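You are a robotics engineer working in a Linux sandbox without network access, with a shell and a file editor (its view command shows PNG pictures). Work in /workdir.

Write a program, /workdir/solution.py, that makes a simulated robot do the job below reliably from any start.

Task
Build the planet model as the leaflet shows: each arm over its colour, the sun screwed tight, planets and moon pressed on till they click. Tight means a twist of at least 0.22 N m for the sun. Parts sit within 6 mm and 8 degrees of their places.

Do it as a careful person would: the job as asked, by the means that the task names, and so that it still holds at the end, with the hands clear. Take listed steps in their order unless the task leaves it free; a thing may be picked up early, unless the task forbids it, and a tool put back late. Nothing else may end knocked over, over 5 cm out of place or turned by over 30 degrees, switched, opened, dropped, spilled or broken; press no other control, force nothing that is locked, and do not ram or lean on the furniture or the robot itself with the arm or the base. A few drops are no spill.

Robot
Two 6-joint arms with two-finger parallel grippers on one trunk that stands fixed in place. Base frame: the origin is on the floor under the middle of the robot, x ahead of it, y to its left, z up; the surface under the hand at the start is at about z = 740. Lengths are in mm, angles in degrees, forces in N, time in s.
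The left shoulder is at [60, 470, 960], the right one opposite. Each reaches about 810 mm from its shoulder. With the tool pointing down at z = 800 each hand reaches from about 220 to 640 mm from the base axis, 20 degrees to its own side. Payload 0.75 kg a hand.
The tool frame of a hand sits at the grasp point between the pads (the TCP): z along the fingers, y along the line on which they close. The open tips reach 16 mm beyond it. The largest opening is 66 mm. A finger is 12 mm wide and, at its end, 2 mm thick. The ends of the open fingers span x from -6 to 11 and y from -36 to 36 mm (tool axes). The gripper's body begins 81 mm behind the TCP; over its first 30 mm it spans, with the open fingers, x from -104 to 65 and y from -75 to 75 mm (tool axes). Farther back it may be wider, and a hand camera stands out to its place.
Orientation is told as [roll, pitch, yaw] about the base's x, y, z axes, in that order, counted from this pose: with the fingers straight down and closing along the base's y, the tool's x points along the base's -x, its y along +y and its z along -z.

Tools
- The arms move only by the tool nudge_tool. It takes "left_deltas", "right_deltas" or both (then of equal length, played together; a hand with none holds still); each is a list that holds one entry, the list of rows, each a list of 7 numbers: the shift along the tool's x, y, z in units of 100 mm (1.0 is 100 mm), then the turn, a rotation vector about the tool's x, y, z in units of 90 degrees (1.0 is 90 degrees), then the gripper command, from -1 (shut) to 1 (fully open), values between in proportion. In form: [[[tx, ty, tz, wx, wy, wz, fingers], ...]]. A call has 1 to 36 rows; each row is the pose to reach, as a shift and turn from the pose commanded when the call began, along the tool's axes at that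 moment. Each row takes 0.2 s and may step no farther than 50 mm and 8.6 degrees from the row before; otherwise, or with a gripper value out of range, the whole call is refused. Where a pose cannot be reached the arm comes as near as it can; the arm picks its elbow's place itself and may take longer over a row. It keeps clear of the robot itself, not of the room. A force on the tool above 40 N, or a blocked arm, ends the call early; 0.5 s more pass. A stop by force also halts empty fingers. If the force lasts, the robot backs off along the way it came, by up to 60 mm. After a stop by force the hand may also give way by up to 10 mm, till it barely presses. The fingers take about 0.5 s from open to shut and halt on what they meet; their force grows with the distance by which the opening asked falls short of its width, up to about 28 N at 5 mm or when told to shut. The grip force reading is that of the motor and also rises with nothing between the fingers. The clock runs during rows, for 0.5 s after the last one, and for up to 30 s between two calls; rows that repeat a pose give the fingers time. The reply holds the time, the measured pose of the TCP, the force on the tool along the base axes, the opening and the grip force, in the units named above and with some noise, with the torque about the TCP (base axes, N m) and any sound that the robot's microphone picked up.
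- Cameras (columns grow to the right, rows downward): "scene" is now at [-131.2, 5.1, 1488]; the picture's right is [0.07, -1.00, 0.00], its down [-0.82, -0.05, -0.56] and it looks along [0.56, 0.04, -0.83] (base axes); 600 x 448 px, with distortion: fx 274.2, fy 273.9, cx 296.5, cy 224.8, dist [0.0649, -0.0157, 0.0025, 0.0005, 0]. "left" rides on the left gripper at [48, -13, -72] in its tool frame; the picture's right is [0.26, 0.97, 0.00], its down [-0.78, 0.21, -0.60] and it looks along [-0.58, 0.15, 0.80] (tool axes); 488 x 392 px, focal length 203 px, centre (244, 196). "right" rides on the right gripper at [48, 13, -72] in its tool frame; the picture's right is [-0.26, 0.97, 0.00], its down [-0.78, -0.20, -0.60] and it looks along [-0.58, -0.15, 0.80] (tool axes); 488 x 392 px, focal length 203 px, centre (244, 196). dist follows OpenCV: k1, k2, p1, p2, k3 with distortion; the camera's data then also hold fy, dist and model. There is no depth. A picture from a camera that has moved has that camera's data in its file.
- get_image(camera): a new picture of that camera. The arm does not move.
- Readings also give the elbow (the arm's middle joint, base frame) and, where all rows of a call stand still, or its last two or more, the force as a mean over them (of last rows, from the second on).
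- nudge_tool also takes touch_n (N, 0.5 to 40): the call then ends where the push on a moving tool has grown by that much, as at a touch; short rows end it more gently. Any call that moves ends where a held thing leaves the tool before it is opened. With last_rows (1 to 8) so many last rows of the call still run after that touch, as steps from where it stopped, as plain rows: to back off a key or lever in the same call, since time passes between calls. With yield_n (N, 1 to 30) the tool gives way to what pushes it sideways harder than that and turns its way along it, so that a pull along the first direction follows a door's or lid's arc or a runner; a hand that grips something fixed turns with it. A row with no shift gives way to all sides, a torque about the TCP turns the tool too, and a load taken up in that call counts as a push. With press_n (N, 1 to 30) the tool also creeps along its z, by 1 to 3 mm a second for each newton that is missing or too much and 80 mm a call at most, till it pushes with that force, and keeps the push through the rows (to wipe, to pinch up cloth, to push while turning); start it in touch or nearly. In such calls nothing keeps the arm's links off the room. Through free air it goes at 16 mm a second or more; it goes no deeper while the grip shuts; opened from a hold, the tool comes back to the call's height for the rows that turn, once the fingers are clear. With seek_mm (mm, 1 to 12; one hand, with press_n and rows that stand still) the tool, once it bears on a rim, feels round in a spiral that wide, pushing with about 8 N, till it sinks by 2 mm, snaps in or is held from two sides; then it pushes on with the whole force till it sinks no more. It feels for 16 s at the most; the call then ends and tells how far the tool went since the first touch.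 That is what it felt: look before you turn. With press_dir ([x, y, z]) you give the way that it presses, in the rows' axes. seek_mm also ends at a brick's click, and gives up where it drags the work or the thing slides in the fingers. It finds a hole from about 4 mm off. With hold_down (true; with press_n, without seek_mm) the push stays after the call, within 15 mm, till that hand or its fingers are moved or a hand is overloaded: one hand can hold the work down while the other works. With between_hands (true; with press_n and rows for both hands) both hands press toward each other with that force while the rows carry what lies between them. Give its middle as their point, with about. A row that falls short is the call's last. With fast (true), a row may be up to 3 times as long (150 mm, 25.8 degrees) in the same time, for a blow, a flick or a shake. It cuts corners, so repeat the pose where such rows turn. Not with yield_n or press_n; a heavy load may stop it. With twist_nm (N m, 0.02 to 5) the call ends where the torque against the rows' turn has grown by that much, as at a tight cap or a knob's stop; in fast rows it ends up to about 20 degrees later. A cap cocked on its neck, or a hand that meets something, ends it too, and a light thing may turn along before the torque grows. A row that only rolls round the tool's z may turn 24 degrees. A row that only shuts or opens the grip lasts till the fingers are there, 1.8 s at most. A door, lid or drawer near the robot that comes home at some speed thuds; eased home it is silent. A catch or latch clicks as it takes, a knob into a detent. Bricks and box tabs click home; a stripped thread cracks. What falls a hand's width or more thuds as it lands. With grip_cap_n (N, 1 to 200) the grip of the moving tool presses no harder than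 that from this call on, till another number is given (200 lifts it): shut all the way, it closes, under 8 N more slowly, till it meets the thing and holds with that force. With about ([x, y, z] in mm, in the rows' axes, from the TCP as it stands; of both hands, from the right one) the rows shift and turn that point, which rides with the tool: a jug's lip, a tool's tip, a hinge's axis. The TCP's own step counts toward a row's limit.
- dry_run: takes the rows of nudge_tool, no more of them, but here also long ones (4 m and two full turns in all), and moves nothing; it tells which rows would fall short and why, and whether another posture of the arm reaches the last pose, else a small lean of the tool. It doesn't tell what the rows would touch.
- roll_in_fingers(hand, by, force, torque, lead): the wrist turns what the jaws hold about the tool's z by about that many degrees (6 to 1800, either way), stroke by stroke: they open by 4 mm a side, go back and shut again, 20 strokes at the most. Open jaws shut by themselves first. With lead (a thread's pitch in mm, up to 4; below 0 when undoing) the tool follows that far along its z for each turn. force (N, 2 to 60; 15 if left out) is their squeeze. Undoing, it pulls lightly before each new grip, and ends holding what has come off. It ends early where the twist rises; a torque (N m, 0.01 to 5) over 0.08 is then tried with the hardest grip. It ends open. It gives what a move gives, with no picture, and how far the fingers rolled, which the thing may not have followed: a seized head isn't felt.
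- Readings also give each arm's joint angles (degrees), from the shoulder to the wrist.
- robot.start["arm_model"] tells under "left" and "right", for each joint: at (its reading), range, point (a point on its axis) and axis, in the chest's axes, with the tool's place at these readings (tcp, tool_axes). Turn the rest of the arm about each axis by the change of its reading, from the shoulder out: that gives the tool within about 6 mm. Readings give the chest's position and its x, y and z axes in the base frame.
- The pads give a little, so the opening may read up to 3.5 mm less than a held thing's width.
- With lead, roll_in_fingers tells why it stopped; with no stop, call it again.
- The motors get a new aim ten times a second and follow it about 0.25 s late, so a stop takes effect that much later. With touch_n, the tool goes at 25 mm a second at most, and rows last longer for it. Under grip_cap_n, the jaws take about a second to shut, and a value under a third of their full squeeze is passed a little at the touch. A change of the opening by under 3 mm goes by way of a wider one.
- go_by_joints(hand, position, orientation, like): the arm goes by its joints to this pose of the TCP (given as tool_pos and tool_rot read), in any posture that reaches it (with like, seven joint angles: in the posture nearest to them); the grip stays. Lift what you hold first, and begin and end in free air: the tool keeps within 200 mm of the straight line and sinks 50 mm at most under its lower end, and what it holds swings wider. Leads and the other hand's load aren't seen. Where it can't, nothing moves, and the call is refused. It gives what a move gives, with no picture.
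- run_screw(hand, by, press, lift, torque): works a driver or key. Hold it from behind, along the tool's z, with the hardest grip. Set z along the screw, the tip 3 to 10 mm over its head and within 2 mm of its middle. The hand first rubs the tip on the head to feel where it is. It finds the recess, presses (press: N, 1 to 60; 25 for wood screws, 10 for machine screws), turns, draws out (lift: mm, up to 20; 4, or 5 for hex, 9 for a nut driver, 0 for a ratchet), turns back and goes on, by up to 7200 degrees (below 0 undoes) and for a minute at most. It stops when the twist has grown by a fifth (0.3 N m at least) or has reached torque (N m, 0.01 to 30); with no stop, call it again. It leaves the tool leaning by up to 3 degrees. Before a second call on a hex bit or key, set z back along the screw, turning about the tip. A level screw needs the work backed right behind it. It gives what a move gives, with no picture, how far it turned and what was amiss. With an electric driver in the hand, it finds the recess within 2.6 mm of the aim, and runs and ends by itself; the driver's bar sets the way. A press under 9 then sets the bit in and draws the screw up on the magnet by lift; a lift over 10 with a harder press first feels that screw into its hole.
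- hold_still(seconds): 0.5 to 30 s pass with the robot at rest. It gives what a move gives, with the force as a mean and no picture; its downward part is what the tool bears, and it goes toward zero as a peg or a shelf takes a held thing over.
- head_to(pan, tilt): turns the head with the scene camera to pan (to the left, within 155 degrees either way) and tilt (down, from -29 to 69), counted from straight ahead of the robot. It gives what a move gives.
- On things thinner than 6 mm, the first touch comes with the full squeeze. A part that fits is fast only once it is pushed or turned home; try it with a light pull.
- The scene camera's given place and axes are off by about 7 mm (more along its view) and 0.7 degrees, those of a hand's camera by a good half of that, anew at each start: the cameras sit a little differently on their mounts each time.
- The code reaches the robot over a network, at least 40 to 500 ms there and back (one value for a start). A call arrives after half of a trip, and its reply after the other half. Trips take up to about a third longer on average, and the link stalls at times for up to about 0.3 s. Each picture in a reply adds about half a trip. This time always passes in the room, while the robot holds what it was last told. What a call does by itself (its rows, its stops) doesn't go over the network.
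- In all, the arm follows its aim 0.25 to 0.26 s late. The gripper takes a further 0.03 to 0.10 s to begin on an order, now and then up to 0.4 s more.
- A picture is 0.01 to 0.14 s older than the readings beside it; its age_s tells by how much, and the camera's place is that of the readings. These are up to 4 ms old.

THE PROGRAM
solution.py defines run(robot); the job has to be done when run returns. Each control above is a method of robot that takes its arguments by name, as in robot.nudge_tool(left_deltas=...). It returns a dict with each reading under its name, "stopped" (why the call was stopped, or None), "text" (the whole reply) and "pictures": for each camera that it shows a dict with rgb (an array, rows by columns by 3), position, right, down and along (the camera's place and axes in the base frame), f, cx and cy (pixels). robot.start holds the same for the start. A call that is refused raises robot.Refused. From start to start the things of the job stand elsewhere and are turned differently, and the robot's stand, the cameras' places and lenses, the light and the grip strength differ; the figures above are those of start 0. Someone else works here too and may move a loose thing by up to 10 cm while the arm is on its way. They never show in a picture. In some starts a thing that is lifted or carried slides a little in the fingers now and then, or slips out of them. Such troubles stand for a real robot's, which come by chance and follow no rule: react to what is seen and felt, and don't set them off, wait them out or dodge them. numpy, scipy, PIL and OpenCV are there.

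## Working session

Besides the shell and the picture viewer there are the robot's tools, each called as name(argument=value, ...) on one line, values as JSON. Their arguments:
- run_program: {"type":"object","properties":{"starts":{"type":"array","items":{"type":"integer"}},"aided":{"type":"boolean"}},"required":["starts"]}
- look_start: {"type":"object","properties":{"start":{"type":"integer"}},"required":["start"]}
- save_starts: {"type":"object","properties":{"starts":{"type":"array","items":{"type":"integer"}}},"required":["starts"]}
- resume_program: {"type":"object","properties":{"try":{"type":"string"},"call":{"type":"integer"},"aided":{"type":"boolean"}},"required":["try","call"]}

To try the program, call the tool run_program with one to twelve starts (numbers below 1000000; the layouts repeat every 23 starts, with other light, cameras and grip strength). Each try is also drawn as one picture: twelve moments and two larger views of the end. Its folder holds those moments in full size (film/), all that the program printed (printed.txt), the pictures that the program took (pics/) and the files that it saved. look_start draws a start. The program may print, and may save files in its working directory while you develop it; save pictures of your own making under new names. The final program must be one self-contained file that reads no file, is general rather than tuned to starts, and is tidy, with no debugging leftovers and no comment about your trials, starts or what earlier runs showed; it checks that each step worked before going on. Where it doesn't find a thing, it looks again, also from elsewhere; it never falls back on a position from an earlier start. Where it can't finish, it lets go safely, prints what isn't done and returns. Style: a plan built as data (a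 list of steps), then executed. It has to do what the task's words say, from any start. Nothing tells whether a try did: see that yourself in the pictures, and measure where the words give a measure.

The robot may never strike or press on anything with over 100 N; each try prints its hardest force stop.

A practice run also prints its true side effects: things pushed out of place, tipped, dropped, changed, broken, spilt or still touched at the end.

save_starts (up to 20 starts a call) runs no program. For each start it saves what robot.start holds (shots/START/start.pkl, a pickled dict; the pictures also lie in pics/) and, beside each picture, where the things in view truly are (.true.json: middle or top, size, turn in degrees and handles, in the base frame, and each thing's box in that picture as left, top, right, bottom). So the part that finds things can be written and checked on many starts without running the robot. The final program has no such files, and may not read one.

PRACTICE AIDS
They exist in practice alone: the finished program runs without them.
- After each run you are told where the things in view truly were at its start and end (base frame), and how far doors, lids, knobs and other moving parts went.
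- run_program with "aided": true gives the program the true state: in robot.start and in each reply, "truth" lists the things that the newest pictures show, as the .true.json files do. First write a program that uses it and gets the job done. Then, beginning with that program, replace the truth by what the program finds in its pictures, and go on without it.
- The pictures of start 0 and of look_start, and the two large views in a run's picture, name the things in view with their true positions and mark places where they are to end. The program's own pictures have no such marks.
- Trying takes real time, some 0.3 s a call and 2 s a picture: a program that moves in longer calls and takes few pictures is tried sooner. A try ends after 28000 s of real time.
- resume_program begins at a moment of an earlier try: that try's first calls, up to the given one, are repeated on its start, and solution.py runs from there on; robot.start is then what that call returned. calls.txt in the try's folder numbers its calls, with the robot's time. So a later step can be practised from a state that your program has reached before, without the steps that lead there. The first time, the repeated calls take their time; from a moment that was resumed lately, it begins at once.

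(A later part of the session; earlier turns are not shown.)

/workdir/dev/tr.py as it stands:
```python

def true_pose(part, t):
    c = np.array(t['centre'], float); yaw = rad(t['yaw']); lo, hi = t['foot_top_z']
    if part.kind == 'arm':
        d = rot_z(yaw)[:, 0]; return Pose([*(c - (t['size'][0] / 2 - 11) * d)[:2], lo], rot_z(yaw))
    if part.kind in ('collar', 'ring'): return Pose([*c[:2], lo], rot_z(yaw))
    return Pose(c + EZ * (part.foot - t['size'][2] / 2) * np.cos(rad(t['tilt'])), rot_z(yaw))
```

```bash
cd /workdir; ls; wc -l src/*.py dev/*.py; cat build.sh; cat src/10_geometry.py src/20_arm.py
```

```text
an1.py
an10.py
an11.py
an2.py
an3.py
an4.py
an5.py
an6.py
an7.py
an8.py
an9.py
build.sh
cal3.pkl
crop.py
dev
ds.py
fitgmm.py
lay.py
ls_truth.py
mont.py
pics
plot_layouts.py
runs
shots
solution.py
src
start0
t1.py
t10.py
t11.py
t12.py
t13.py
t14.py
t15.py
t16.py
t17.py
t2.py
t3.py
t4.py
t5.py
t6.py
t7.py
t8.py
t9.py
v
  166 src/10_geometry.py
  150 src/20_arm.py
  205 src/30_view.py
   83 src/40_parts.py
  144 src/50_world.py
  252 src/55_sight.py
   90 src/60_holds.py
  182 src/70_shop.py
  267 src/80_build.py
   31 dev/base0.py
   39 dev/base1.py
   26 dev/base2.py
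   70 dev/base3.py
   26 dev/fake.py
   27 dev/kin.py
   21 dev/log.py
   26 dev/rec.py
   26 dev/replay.py
    8 dev/t_a.py
   59 dev/t_survey.py
   89 dev/t_survey2.py
    7 dev/tr.py
 1994 total
#!/bin/bash
cd /workdir
cat src/[1-8]*.py dev/tr.py dev/log.py "$@" > /tmp/m.py
cat src/[1-8]*.py dev/tr.py dev/log.py "$@" dev/rec.py > solution.py
"""Builds the planet model from its parts, in the order of the leaflet.

Both arms calibrate themselves on the star dial, survey the table and slide the
dial to where they reach it from above.  Every part is then looked at, picked
up, brought to its place, felt home and checked.  Lengths are in mm.
"""
from copy import copy
from dataclasses import dataclass, field, replace
from functools import cached_property
from itertools import islice, product

import cv2
import numpy as np
from scipy.optimize import least_squares
from scipy.spatial import ConvexHull
from scipy.spatial.distance import cdist
from scipy.spatial.transform import Rotation

rad, deg, norm = np.radians, np.degrees, np.linalg.norm
EX, EY, EZ = np.eye(3)


class Trouble(Exception):
    """A step did not go as it should."""


# ----------------------------------------------------------------- geometry

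def rot_y(a):
    c, s = np.cos(a), np.sin(a)
    return np.array([[c, 0, s], [0, 1, 0], [-s, 0, c]])


def rot_z(a):
    c, s = np.cos(a), np.sin(a)
    return np.array([[c, -s, 0], [s, c, 0], [0, 0, 1]])


def turn(vector):
    """Rotation matrix of a rotation vector."""
    return cv2.Rodrigues(np.asarray(vector, float))[0]


def turn_vector(matrix):
    return Rotation.from_matrix(matrix).as_rotvec()


def unit(v):
    return v / np.maximum(norm(v, axis=-1, keepdims=True), 1e-9)


def bearing(v):
    return np.arctan2(v[1], v[0])


def wrap(a):
    return (a + np.pi) % (2 * np.pi) - np.pi


def aligning(a, b):
    """The shortest rotation that takes the direction a to b."""
    axis = np.cross(a, b)
    return turn(unit(axis) * np.arctan2(norm(axis), np.dot(a, b)))


class Pose:
    """A rigid placement: position p and rotation R."""

    def __init__(self, p=(0, 0, 0), R=np.eye(3)):
        self.p, self.R = np.array(p, float), R

    def __matmul__(self, other):
        return Pose(self.p + self.R @ other.p, self.R @ other.R)

    def __call__(self, points):
        return np.asarray(points, float) @ self.R.T + self.p

    def __add__(self, shift):
        return Pose(self.p + shift, self.R)

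    def __sub__(self, shift):
        return Pose(self.p - shift, self.R)

    def carry(self, balls):
        """Places balls given as rows of x, y, z and radius."""
        balls = np.array(balls, float)
        return np.c_[self(balls[:, :3]), balls[:, 3]]

    def inverse(self):
        return Pose(-self.R.T @ self.p, self.R.T)

    @property
    def yaw(self):
        return bearing(self.R[:, 0])

    @property
    def tilt(self):
        return np.arccos(np.clip(self.R[2, 2], -1, 1))


FINGERS_DOWN = np.diag([-1., 1, -1])


def leaning(azimuth, lean):
    """Tool rotation with a level closing line; the fingers point toward azimuth by lean."""
    return rot_z(azimuth) @ rot_y(-lean) @ FINGERS_DOWN


# --------------------------------------------------------------- kinematics
# Joints: waist, shoulder, elbow, forearm roll, wrist pitch, tool roll.

SHOULDER = {'left': (60, 470, 960), 'right': (60, -470, 960)}
UPPER_ARM, FOREARM, HAND = np.array([60., 0, 300]), 300., 199.7
WRIST_REACH, WRIST_LIMIT = 592., 600.
JOINT_LOW, JOINT_HIGH = rad([[-120, -80, 20, -165, 14, -168], [120, 68.5, 165, 165, 121, 168]])
JOINT_SCALE = np.array([550., 550, 420, 200, 200, 130])      # mm of motion for a radian
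STIFFNESS = deg([2.7, 4.6, 5.6, .82, 1.8, .18])              # N m for a radian


class Linkage:
    """The kinematics of an arm whose shoulder has the pose base."""

    def __init__(self, base):
        self.base = base

    def chain(self, q):
        """Tool pose, and a point and the axis of every joint."""
        waist = self.base.R @ rot_z(q[0])
        upper = waist @ rot_y(q[1])
        fore = upper @ rot_y(q[2])
        rolled = fore @ rot_z(q[3])
        pitched = rolled @ rot_y(q[4])
        elbow = self.base.p + upper @ UPPER_ARM
        wrist = elbow + fore[:, 2] * FOREARM
        tool = Pose(wrist + pitched[:, 2] * HAND, pitched @ rot_z(q[5]))
        return (tool, [self.base.p] * 2 + [elbow] + [wrist] * 3,
                [waist[:, 2], waist[:, 1], waist[:, 1], fore[:, 2], rolled[:, 1], pitched[:, 2]])

    def forward(self, q):
        return self.chain(q)[0]

    def jacobian(self, q):
        """Metres and radians of the tool for each radian of a joint."""
        tool, points, axes = self.chain(q)
        return np.vstack([np.cross(axes, tool.p - points).T / 1000, np.transpose(axes)])

    def inverse(self, tool):
        tool = self.base.inverse() @ tool
        w = tool.p - tool.R[:, 2] * HAND
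        upper, offset = norm(UPPER_ARM), np.arctan2(UPPER_ARM[0], UPPER_ARM[2])
        bend = np.arccos(np.clip((w @ w - upper ** 2 - FOREARM ** 2) / (2 * upper * FOREARM), -1, 1))
        shoulder = (np.arctan2(norm(w[:2]), w[2]) - offset
                    - np.arctan2(FOREARM * np.sin(bend), upper + FOREARM * np.cos(bend)))
        m = (rot_z(bearing(w)) @ rot_y(shoulder + bend + offset)).T @ tool.R
        return np.array([bearing(w), shoulder, bend + offset, np.arctan2(m[1, 2], m[0, 2]),
                         np.arccos(np.clip(m[2, 2], -1, 1)), np.arctan2(m[2, 1], -m[2, 0])])

    def stretch(self, tool):
        return norm(tool.p - tool.R[:, 2] * HAND - self.base.p)

    def reach(self, tool, limit=WRIST_LIMIT):
        """The joints for a tool pose, or None if it lies outside the arm's range."""
        if self.stretch(tool) > limit:
            return None
        q = self.inverse(tool)
        return q if np.all(q > JOINT_LOW) and np.all(q < JOINT_HIGH) else None


# ------------------------------------------------------------------ one arm

FULL_OPENING = 66.


def read_tool(reply, side):
    turned = Rotation.from_euler('xyz', reply[side + '_tool_rot'], degrees=True).as_matrix()
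    return Pose(reply[side + '_tool_pos'], turned @ FINGERS_DOWN)


def read_camera(picture):
    axes = np.array([picture['right'], picture['down'], picture['along']], float).T
    return Pose(picture['position'], Rotation.from_matrix(axes).as_matrix())


class Arm(Linkage):
    """Moves one arm in true joint angles, making up for offsets, sag and friction."""

    # How far a joint's command must lead it when it moves down and up its scale.
    LEAD = rad([[-.2, -1.6, -.65, -.4, -.5, -.3], [.2, .7, .3, .35, .4, .3]])
    SETTLED = rad([.03, .04, .05, .07, .07, .25])

    def __init__(self, robot, side):
        super().__init__(Pose(SHOULDER[side]))
        self.nominal = Linkage(self.base)
        self.robot, self.side, self.reply = robot, side, robot.start
        tool = read_tool(robot.start, side)
        self.given_mount = tool.inverse() @ read_camera(robot.start['pictures'][side])
        self.mount = self.given_mount
        self.offset = np.zeros(6)
        self.command = self.nominal.inverse(tool)
        self.opening = FULL_OPENING
        self.lost = False
        self.heard = ''
        self.woods, self.last_view = [], None

    @property
    def q(self):
        return self.nominal.inverse(read_tool(self.reply, self.side)) + self.offset

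    @property
    def tool(self):
        return self.forward(self.q)

    @property
    def width(self):
        return self.reply[self.side + '_gripper_width']

    @property
    def force(self):
        return np.array(self.reply[self.side + '_ft_force'])

    def note(self, reply):
        """Takes in a reply; after an early end the commanded pose is no longer known."""
        self.reply = reply
        self.heard += reply['text']
        if reply['stopped'] or 'out of reach' in reply['text']:
            self.lost = True
            self.command = self.q - self.offset + self.LEAD.mean(0)
            raise Trouble(f'the {self.side} arm stopped early ({reply["stopped"] or "out of reach"})')

    def resume(self):
        """Makes the commanded pose known again, in free air."""
        self.command = np.clip(self.q - self.offset + self.LEAD[0], JOINT_LOW, JOINT_HIGH)
        goal = self.nominal.forward(self.command)
        angles = Rotation.from_matrix(goal.R @ FINGERS_DOWN).as_euler('xyz', degrees=True)
        self.lost = False
        self.note(self.robot.go_by_joints(hand=self.side, position=goal.p.tolist(),
                                          orientation=angles.tolist()))

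    def send(self, commands, hold=0, step=46., **options):
        """Plays commanded joint vectors, split into rows of a permitted size."""
        rows, last = [], self.command
        for command in commands:
            for n in range(1, 200):
                qs = np.linspace(last, command, n + 1)
                poses = [self.nominal.forward(q) for q in qs]
                if all(norm(a.p - b.p) < step and np.trace(a.R.T @ b.R) > 1 + 2 * np.cos(rad(8.4))
                       for a, b in zip(poses, poses[1:])):
                    break
            rows += list(zip(qs[1:], poses[1:]))
            last = command
        rows += [(last, self.nominal.forward(last))] * hold
        fingers = 2 * self.opening / FULL_OPENING - 1
        while rows:
            origin, deltas = self.nominal.forward(self.command).inverse(), []
            while rows and len(deltas) < 36:
                move = origin @ rows[0][1]
                if deltas and np.trace(move.R) < -.9:
                    break
                deltas.append([*map(float, move.p / 100), *map(float, deg(turn_vector(move.R)) / 90),
                               float(fingers)])
                self.command = rows.pop(0)[0]
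            self.note(self.robot.nudge_tool(**{self.side + '_deltas': [deltas]}, **options))

    def follow(self, qs, force=None, **options):
        """Goes through true joint vectors; force is what the tool is to put on its surroundings."""
        at, command, commands = self.q, self.command, []
        if np.any(abs(command - (at - self.offset) - self.LEAD.mean(0)) > self.LEAD[1] - self.LEAD[0]):
            command = np.clip(command, *(at - self.offset + self.LEAD))
        for q in qs:
            moves = abs(q - at) > self.SETTLED
            command = np.where(moves, q - self.offset + np.where(q > at, *self.LEAD[::-1]), command)
            at = np.where(moves, q, at)
            commands.append(command + self.give(q, force))
        self.send(commands, **options)

    def give(self, q, force):
        """How far the joints' commands must lead for the tool to push with a force."""
        return 0 if force is None else self.jacobian(q)[:3].T @ force / STIFFNESS

    def glide(self, goal, pace=12., **options):
        """Goes to a tool pose along a straight line, by pace mm a row."""
        start = self.tool
        spin = turn_vector(goal.R @ start.R.T)
        shares = np.linspace(0, 1, 2 + int(max(norm(goal.p - start.p), 150 * norm(spin)) / pace))[1:]
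        self.follow([np.clip(self.inverse(Pose(start.p + (goal.p - start.p) * s, turn(spin * s) @ start.R)),
                             JOINT_LOW - .05, JOINT_HIGH + .02) for s in shares], **options)

    def dip(self, goal, heights, push=0.):
        """Comes straight down to a pose through these heights above it, then pushes down.

        Every joint runs one way from the start, so that its friction is the same each time.
        """
        q = self.inverse(goal)
        shifts, above = self.jacobian(q)[:3], self.inverse(goal + EZ * heights[0]) - q
        for joint, angle, others in ((0, rad(.6), [3]), (2, rad(.8) * np.sign(above[2]), [1, 4])):
            above[joint] += angle
            above[others] -= np.linalg.lstsq(shifts[:, others], shifts[:, joint] * angle, rcond=None)[0]
        low = q - self.offset + np.where(above < 0, *self.LEAD[::-1])
        top = q + above - self.offset + np.where(above < 0, *self.LEAD)
        self.send([top, top] + [low + above * h / heights[0] for h in heights[1:]]
                  + [low + self.give(q, -EZ * push * s) for s in (.5, 1) if push], hold=1)
        return self.tool.p - goal.p

    def relax(self):
        """Takes away whatever push the command still holds."""
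        self.send([np.clip(self.command, *(self.q - self.offset + self.LEAD * .6))])

    def grip(self, opening, **options):
        self.opening = float(np.clip(opening, 0, FULL_OPENING))
        self.send([], hold=2, **options)

    def view(self):
        picture = self.robot.get_image(camera=self.side)['pictures'][self.side]
        read = self.nominal.inverse(read_camera(picture) @ self.given_mount.inverse())
        self.last_view = View(picture, self, read)
        return self.last_view
```

```bash
cd /workdir; cat src/30_view.py src/40_parts.py
```

```text
# ----------------------------------------------------------------- pictures

TABLE = 740.
WOOD = np.array([170., 125, 75])


class View:
    """A picture with its camera; colours are scaled so that the table looks alike in all."""

    def __init__(self, picture, arm=None, read=None):
        self.arm, self.read = arm, read
        self.focal = np.array([picture['f'], picture.get('fy', picture['f'])], float)
        self.centre = np.array([picture['cx'], picture['cy']], float)
        self.dist = picture.get('dist')
        self.pose = read_camera(picture)
        self.width = arm.width if arm else None
        self.locate()
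        self.raw = np.asarray(picture['rgb'])
        woods = arm.woods if arm else []
        if len(woods) < 20:
            woods.append(self.wood_colour())
        self.gain = (WOOD / np.median(woods, 0)).astype('f4')

    def colours(self, uv, how=cv2.INTER_LINEAR):
        return sample(self.raw, uv, how) * self.gain

    def riding(self, frame):
        """This view with its camera told in another frame."""
        view = copy(self)
        view.pose = frame.inverse() @ self.pose
        return view

    def shows(self, points):
        uv = self.project(points)
        u, v = np.moveaxis(np.where(self.inside(uv)[..., None], uv, 0).astype(int), -1, 0)
        return (u > 0) & (self.free[v, u] > 0) & ((points - self.pose.p) @ self.pose.R[:, 2] > 15)

    def locate(self):
        if self.arm:
            self.tool = self.arm.forward(self.read + self.arm.offset)
            self.pose = self.tool @ self.arm.mount

    def project(self, points, pose=None):
        pose = pose or self.pose
        local = (points - pose.p) @ pose.R
        xy = np.clip(local[..., :2] / np.maximum(local[..., 2:], 1), -2, 2)
        if self.dist is not None:
            k1, k2, p1, p2, _ = self.dist
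            x, y, r2 = xy[..., :1], xy[..., 1:], np.minimum((xy * xy).sum(-1, keepdims=True), 3)
            xy = xy * (1 + k1 * r2 + k2 * r2 * r2) + np.concatenate(
                [2 * p1 * x * y + p2 * (r2 + 2 * x * x), p1 * (r2 + 2 * y * y) + 2 * p2 * x * y], -1)
        return xy * self.focal + self.centre

    def inside(self, uv, margin=2):
        return np.all((uv >= margin) & (uv < np.array(self.raw.shape[1::-1]) - margin), -1)

    def wood_colour(self):
        uv = self.project(table_grid(230, 760, -600, 600, 8)).reshape(-1, 2)
        u, v = uv[self.inside(uv)].astype(int).T
        seen = self.raw[v, u].astype(float) + 1
        seen = seen[(seen[:, 0] > 1.35 * seen[:, 2]) & (seen[:, 0] > seen[:, 1]) & (seen[:, 0] > 60)]
        return np.median(seen, 0) if len(seen) > 30 else WOOD

    @cached_property
    def free(self):
        """The pixels that the hand's own fingers do not cover."""
        mask = np.ones(self.raw.shape[:2], 'u1')
        for points in finger_points(FINGER[1], self.width) if self.arm else ():
            local = self.arm.mount.inverse()(points)
            local = local[local[:, 2] > 6]
            outline = cv2.convexHull((local[:, :2] / local[:, 2:] * self.focal + self.centre).astype('i4'))
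            cv2.fillConvexPoly(mask, outline, 0)
        return cv2.erode(mask, np.ones((3, 3)), iterations=2)

    def bare_wood(self):
        red, green, blue = np.log(cv2.GaussianBlur(self.raw * self.gain, (0, 0), 1) + 2).transpose(2, 0, 1)
        warm = green - blue
        wood = (warm > .27) & (warm < .95) & (abs(red - green - .6 * warm) < .13) & (green > np.log(35))
        return cv2.morphologyEx(wood.astype('u1'), cv2.MORPH_OPEN, np.ones((5, 5))) > 0


def table_grid(x0, x1, y0, y1, step, z=TABLE):
    x, y = np.meshgrid(np.arange(x0, x1, step), np.arange(y0, y1, step))
    return np.dstack([x, y, np.full(x.shape, z)])


def sample(image, uv, how=cv2.INTER_LINEAR):
    return cv2.remap(image, uv[..., 0].astype('f4'), uv[..., 1].astype('f4'), how)


# ----------------------------------------------------------------- the dial
# Its frame lies in the middle of its face, with x along the green arrow.

FACE = 20.5
ARROWS = ('green', 'yellow', 'red', 'grey', 'orange', 'blue')
ARROW_COLOURS = np.array([[90., 170, 100], [230, 190, 50], [200, 50, 45],
                          [130, 130, 135], [225, 130, 60], [50, 100, 190]])
FACE_COLOUR = np.array([50., 52, 80])
ARROW_SHAPE = np.array([[81.6, 0, 0], [35.7, 11.25, 0], [45.6, 0, 0], [35.7, -11.25, 0]])


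def arrow_edges():
    """Points on the arrows' outlines, with their outward normals and the arrow's number."""
    spans = (np.linspace(.2, .9, 10), np.linspace(.3, .7, 3), np.linspace(.3, .7, 3), np.linspace(.1, .8, 10))
    edges = [(a + (b - a) * s, np.cross(unit(b - a), EZ))
             for a, b, span in zip(ARROW_SHAPE, np.roll(ARROW_SHAPE, -1, 0), spans) for s in span]
    turned = np.concatenate([np.array(edges) @ rot_z(k * np.pi / 3).T for k in range(6)])
    return turned[:, 0], turned[:, 1], np.repeat(np.arange(6), len(edges))


EDGE_POINTS, EDGE_NORMALS, EDGE_ARROW = arrow_edges()


def spot_dial(view, middle, radius, yaws):
    """Rough pose of the dial near a place, by matching its face; and how well it matches."""
    def opponents(rgb):
        return np.dstack([rgb[..., 0] - rgb[..., 2], rgb[..., 1] - rgb[..., 0]])

    corner, size = np.array(middle[:2]) - radius - 100, 2 * radius + 200
    grid = table_grid(corner[0], corner[0] + size, corner[1], corner[1] + size, 2, TABLE + FACE)
    flat = opponents(view.colours(view.project(grid)))
    best = (-1, None)
    for yaw in yaws:
        face = np.tile(WOOD.astype('f4'), (100, 100, 1))
        cv2.circle(face, (50, 50), 48, FACE_COLOUR.tolist(), -1)
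        for k, colour in enumerate(ARROW_COLOURS):
            shape = (ARROW_SHAPE @ rot_z(yaw + k * np.pi / 3).T)[:, :2] / 2 + 50
            cv2.fillPoly(face, [(shape * 8).astype('i4')], colour.tolist(), shift=3)
        _, score, _, at = cv2.minMaxLoc(cv2.matchTemplate(flat, opponents(face), cv2.TM_CCOEFF_NORMED))
        if score > best[0]:
            best = (score, Pose([*(corner + 100 + 2 * np.array(at)), TABLE + FACE], rot_z(yaw)))
    return best[1], best[0]


def trace_arrows(view, dial, width):
    """Finds the arrows' edges within width pixels of where this dial pose puts them."""
    uv = view.project(dial(EDGE_POINTS))
    along = unit(view.project(dial(EDGE_POINTS + np.cross(EZ, EDGE_NORMALS) * .1)) - uv)
    out = view.project(dial(EDGE_POINTS + EDGE_NORMALS * .1)) - uv
    out = unit(out - along * (out * along).sum(1, keepdims=True))
    steps = np.arange(-width - 1, width + 1.01, .5)
    strip = view.colours(uv[:, None] + out[:, None] * steps[:, None], cv2.INTER_CUBIC)
    contrast = ARROW_COLOURS[EDGE_ARROW] - FACE_COLOUR
    level = np.einsum('ijk,ik->ij', strip, contrast / (contrast ** 2).sum(1, keepdims=True))
    fall = level[:, :-2] - level[:, 2:]
    fall = fall[:, :-2] / 4 + fall[:, 1:-1] / 2 + fall[:, 2:] / 4
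    i, row = np.clip(fall.argmax(1), 1, fall.shape[1] - 2), np.arange(len(uv))
    a, b, c = fall[row, i - 1], fall[row, i], fall[row, i + 1]
    shift = steps[i + 2] + .5 * np.clip(.5 * (a - c) / (a - 2 * b + c - 1e-9), -1, 1)
    found = uv + out * shift[:, None]
    beyond = view.colours((found + 3 * out)[:, None])[:, 0]
    good = (b > .08) & (beyond[:, 2] > beyond[:, 0]) & view.inside(uv, 4)
    return found, out, good


def fit_dial(view, dial, level):
    """Fits the dial to its arrows' edges; returns the pose and how many edge points agree."""
    free = [0, 1, 5] if level else list(range(6))
    for width in (10, 6, 3, 2, 2):
        found, out, good = trace_arrows(view, dial, width)
        if good.sum() < 15:
            return dial, 0

        def moved(x):
            change = np.zeros(6)
            change[free] = x[1:]
            return Pose(dial.p + change[:3], turn(change[3:] / 100) @ dial.R)

        def misfit(x):
            gaps = ((view.project(moved(x)(EDGE_POINTS)) - found) * out).sum(1)[good] + x[0]
            return np.r_[gaps, 3 * x[0], x[1:] * (.1 if width > 6 else .001)]

        fit = least_squares(misfit, np.zeros(len(free) + 1), loss='cauchy', f_scale=width / 6)
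        dial = moved(fit.x)
    return dial, int((abs(fit.fun[:good.sum()]) < .6).sum())


def calibrate(arms, sightings, dials):
    """Fits the arms' joint offsets, camera mounts and bases, and the dial's places, to the sightings.

    A sighting is (view, the dial's pose in the camera, which of the dial's places).
    """
    def unpack(x):
        for arm, y in zip(arms, x[:34].reshape(2, 17)):
            arm.offset = rad(y[:6])
            arm.mount = Pose(arm.given_mount.p + y[6:9], arm.given_mount.R @ turn(rad(y[9:12])))
            arm.base = Pose(arm.nominal.base.p + y[12:15], turn(rad([*y[15:], 0])))
        return [Pose(dial.p + y[:3], rot_z(rad(y[3])) @ dial.R)
                for dial, y in zip(dials, x[34:].reshape(-1, 4))]

    def misfit(x):
        places, gaps = unpack(x), []
        for view, seen, k in sightings:
            view.locate()
            dial = view.pose @ seen
            twist = dial.R @ places[k].R.T
            gaps += [(dial.p - places[k].p) / .4, deg((twist - twist.T)[[2, 0, 1], [1, 2, 0]] / 2) / .15]
        spread = [3, 2, 2, 4, 2, 3, 8, 8, 8, .6, .6, .6, 2, 2, 2, 1, 1] * 2 + [50, 50, .2, 20] * len(dials)
        return np.concatenate(gaps + [x / spread])

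    fit = least_squares(misfit, np.zeros(34 + 4 * len(dials)), loss='soft_l1', f_scale=2)
    gaps = misfit(fit.x)[:6 * len(sightings)]
    return unpack(fit.x), gaps.reshape(-1, 6)


# ---------------------------------------------------------------- the parts

def box(x, y, z):
    return np.array([[a, b, c] for a in x for b in y for c in z], float)


def prism(radius, low, high, sides=20, x=0.):
    a = (np.arange(sides) + .5) * 2 * np.pi / sides
    return np.array([[x + radius * np.cos(t), radius * np.sin(t), z] for t in a for z in (low, high)])


def beads(a, b, radius):
    line = np.linspace(a, b, 2 + int(norm(np.subtract(b, a)) / (1.5 * radius)))
    return np.c_[line, np.full(len(line), radius)]


def bead_ring(radius, z, size, count):
    return np.c_[prism(radius, z, z, count)[::2], np.full(count, size)]


@dataclass(eq=False)
class Part:
    name: str
    kind: str
    paint: str
    solids: list            # convex point sets that show the paint; a number is a ball's radius
    balls: np.ndarray       # balls that stand for it as an obstacle
    radius: float
    foot: float = 0         # height of its origin when it stands upright
    hole: np.ndarray = None     # the upper rim of its bore
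    pins: tuple = ()        # (distance from the hub, height) of an arm's pins
    pose: Pose = None
    fitted: bool = False

    def placed_balls(self, pose=None):
        return (pose or self.pose).carry(self.balls)


HUB_HEIGHT, HUB_FLATS, SOCKET, STUD = 12., 21.6, 8., 7.
BOARD, RING_STAND = 6., 15.
FLANGE_TOP, POST_TOP, STUD_TOP = 8., 90.5, 103.5      # above the dial's face
# The boards' half sizes and their pegs as balls; the ring's stand is in the middle of the second.
BOARDS = (((119, 129), [(-85, y, 8, 4.5) for y in range(-100, 101, 40)] + [(72, 100, 8, 4.5)]),
          ((125, 125), [(x, y, 10, 2) for x in (-75, 0, 75) for y in (-75, 0, 75)]))


def rim(radius, z, sides=20):
    return prism(radius, z, z, sides)[::2]


def arm_part(colour, *pins):
    """Origin under the middle of the hub, x along the bar."""
    end = max(x for x, _ in pins) + 6
    cuts = np.linspace(10, end, 2 + int(end / 60))
    solids = [prism(12.5, 0, HUB_HEIGHT, 6)] + [box(x, (-5, 5), (0, 4)) for x in zip(cuts, cuts[1:])]
    balls = [bead_ring(6.5, 6, 6, 6), beads((16, 0, 4), (end - 4, 0, 4), 4)]
    balls += [beads((x, 0, 8), (x, 0, height - 4), 4) for x, height in pins]
    return Part(colour + ' arm', 'arm', colour, solids, np.vstack(balls), HUB_FLATS / 2,
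                hole=rim(5.9, HUB_HEIGHT, 6), pins=pins)


def ball_part(name, radius, paint=None, kind='planet', stem=(4.5, SOCKET), ledge=0):
    """Origin in the middle of the ball, with the socket or stem below it."""
    foot = radius + stem[1]
    solids = [radius, prism(stem[0], -foot, 0)] + [prism(ledge, -2, 0)] * bool(ledge)
    balls = [[0, 0, 0, radius], [0, 0, stem[0] - foot, stem[0]]]
    balls += list(bead_ring(ledge - 3, -1, 3, 16)) * bool(ledge)
    return Part(name, kind, paint or name.split()[0], solids, np.array(balls, float), radius, foot)


def make_parts():
    parts = [arm_part('yellow', (160, 106)), arm_part('orange', (130, 91)), arm_part('red', (106, 90)),
             arm_part('blue', (85, 76), (111, 80)), arm_part('green', (66, 65)), arm_part('grey', (50, 55)),
             ball_part('sun', 25.3, 'gold', 'sun', (7.5, 16)), ball_part('yellow planet', 17, ledge=20),
             ball_part('orange planet', 20), ball_part('red planet', 8.5), ball_part('blue planet', 10.5),
             ball_part('green planet', 10), ball_part('grey planet', 7.5), ball_part('white moon', 6.5),
             Part('brass collar', 'collar', 'brass', [prism(11, 0, 14)], bead_ring(4, 7, 7, 6), 11,
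                  hole=rim(6.1, 14)),
             Part('planet ring', 'ring', 'cream', [prism(29, 0, 4, 32)], bead_ring(26, 2, 3, 30), 29,
                  hole=rim(17.4, 4, 32))]
    return {part.name: part for part in parts}
```

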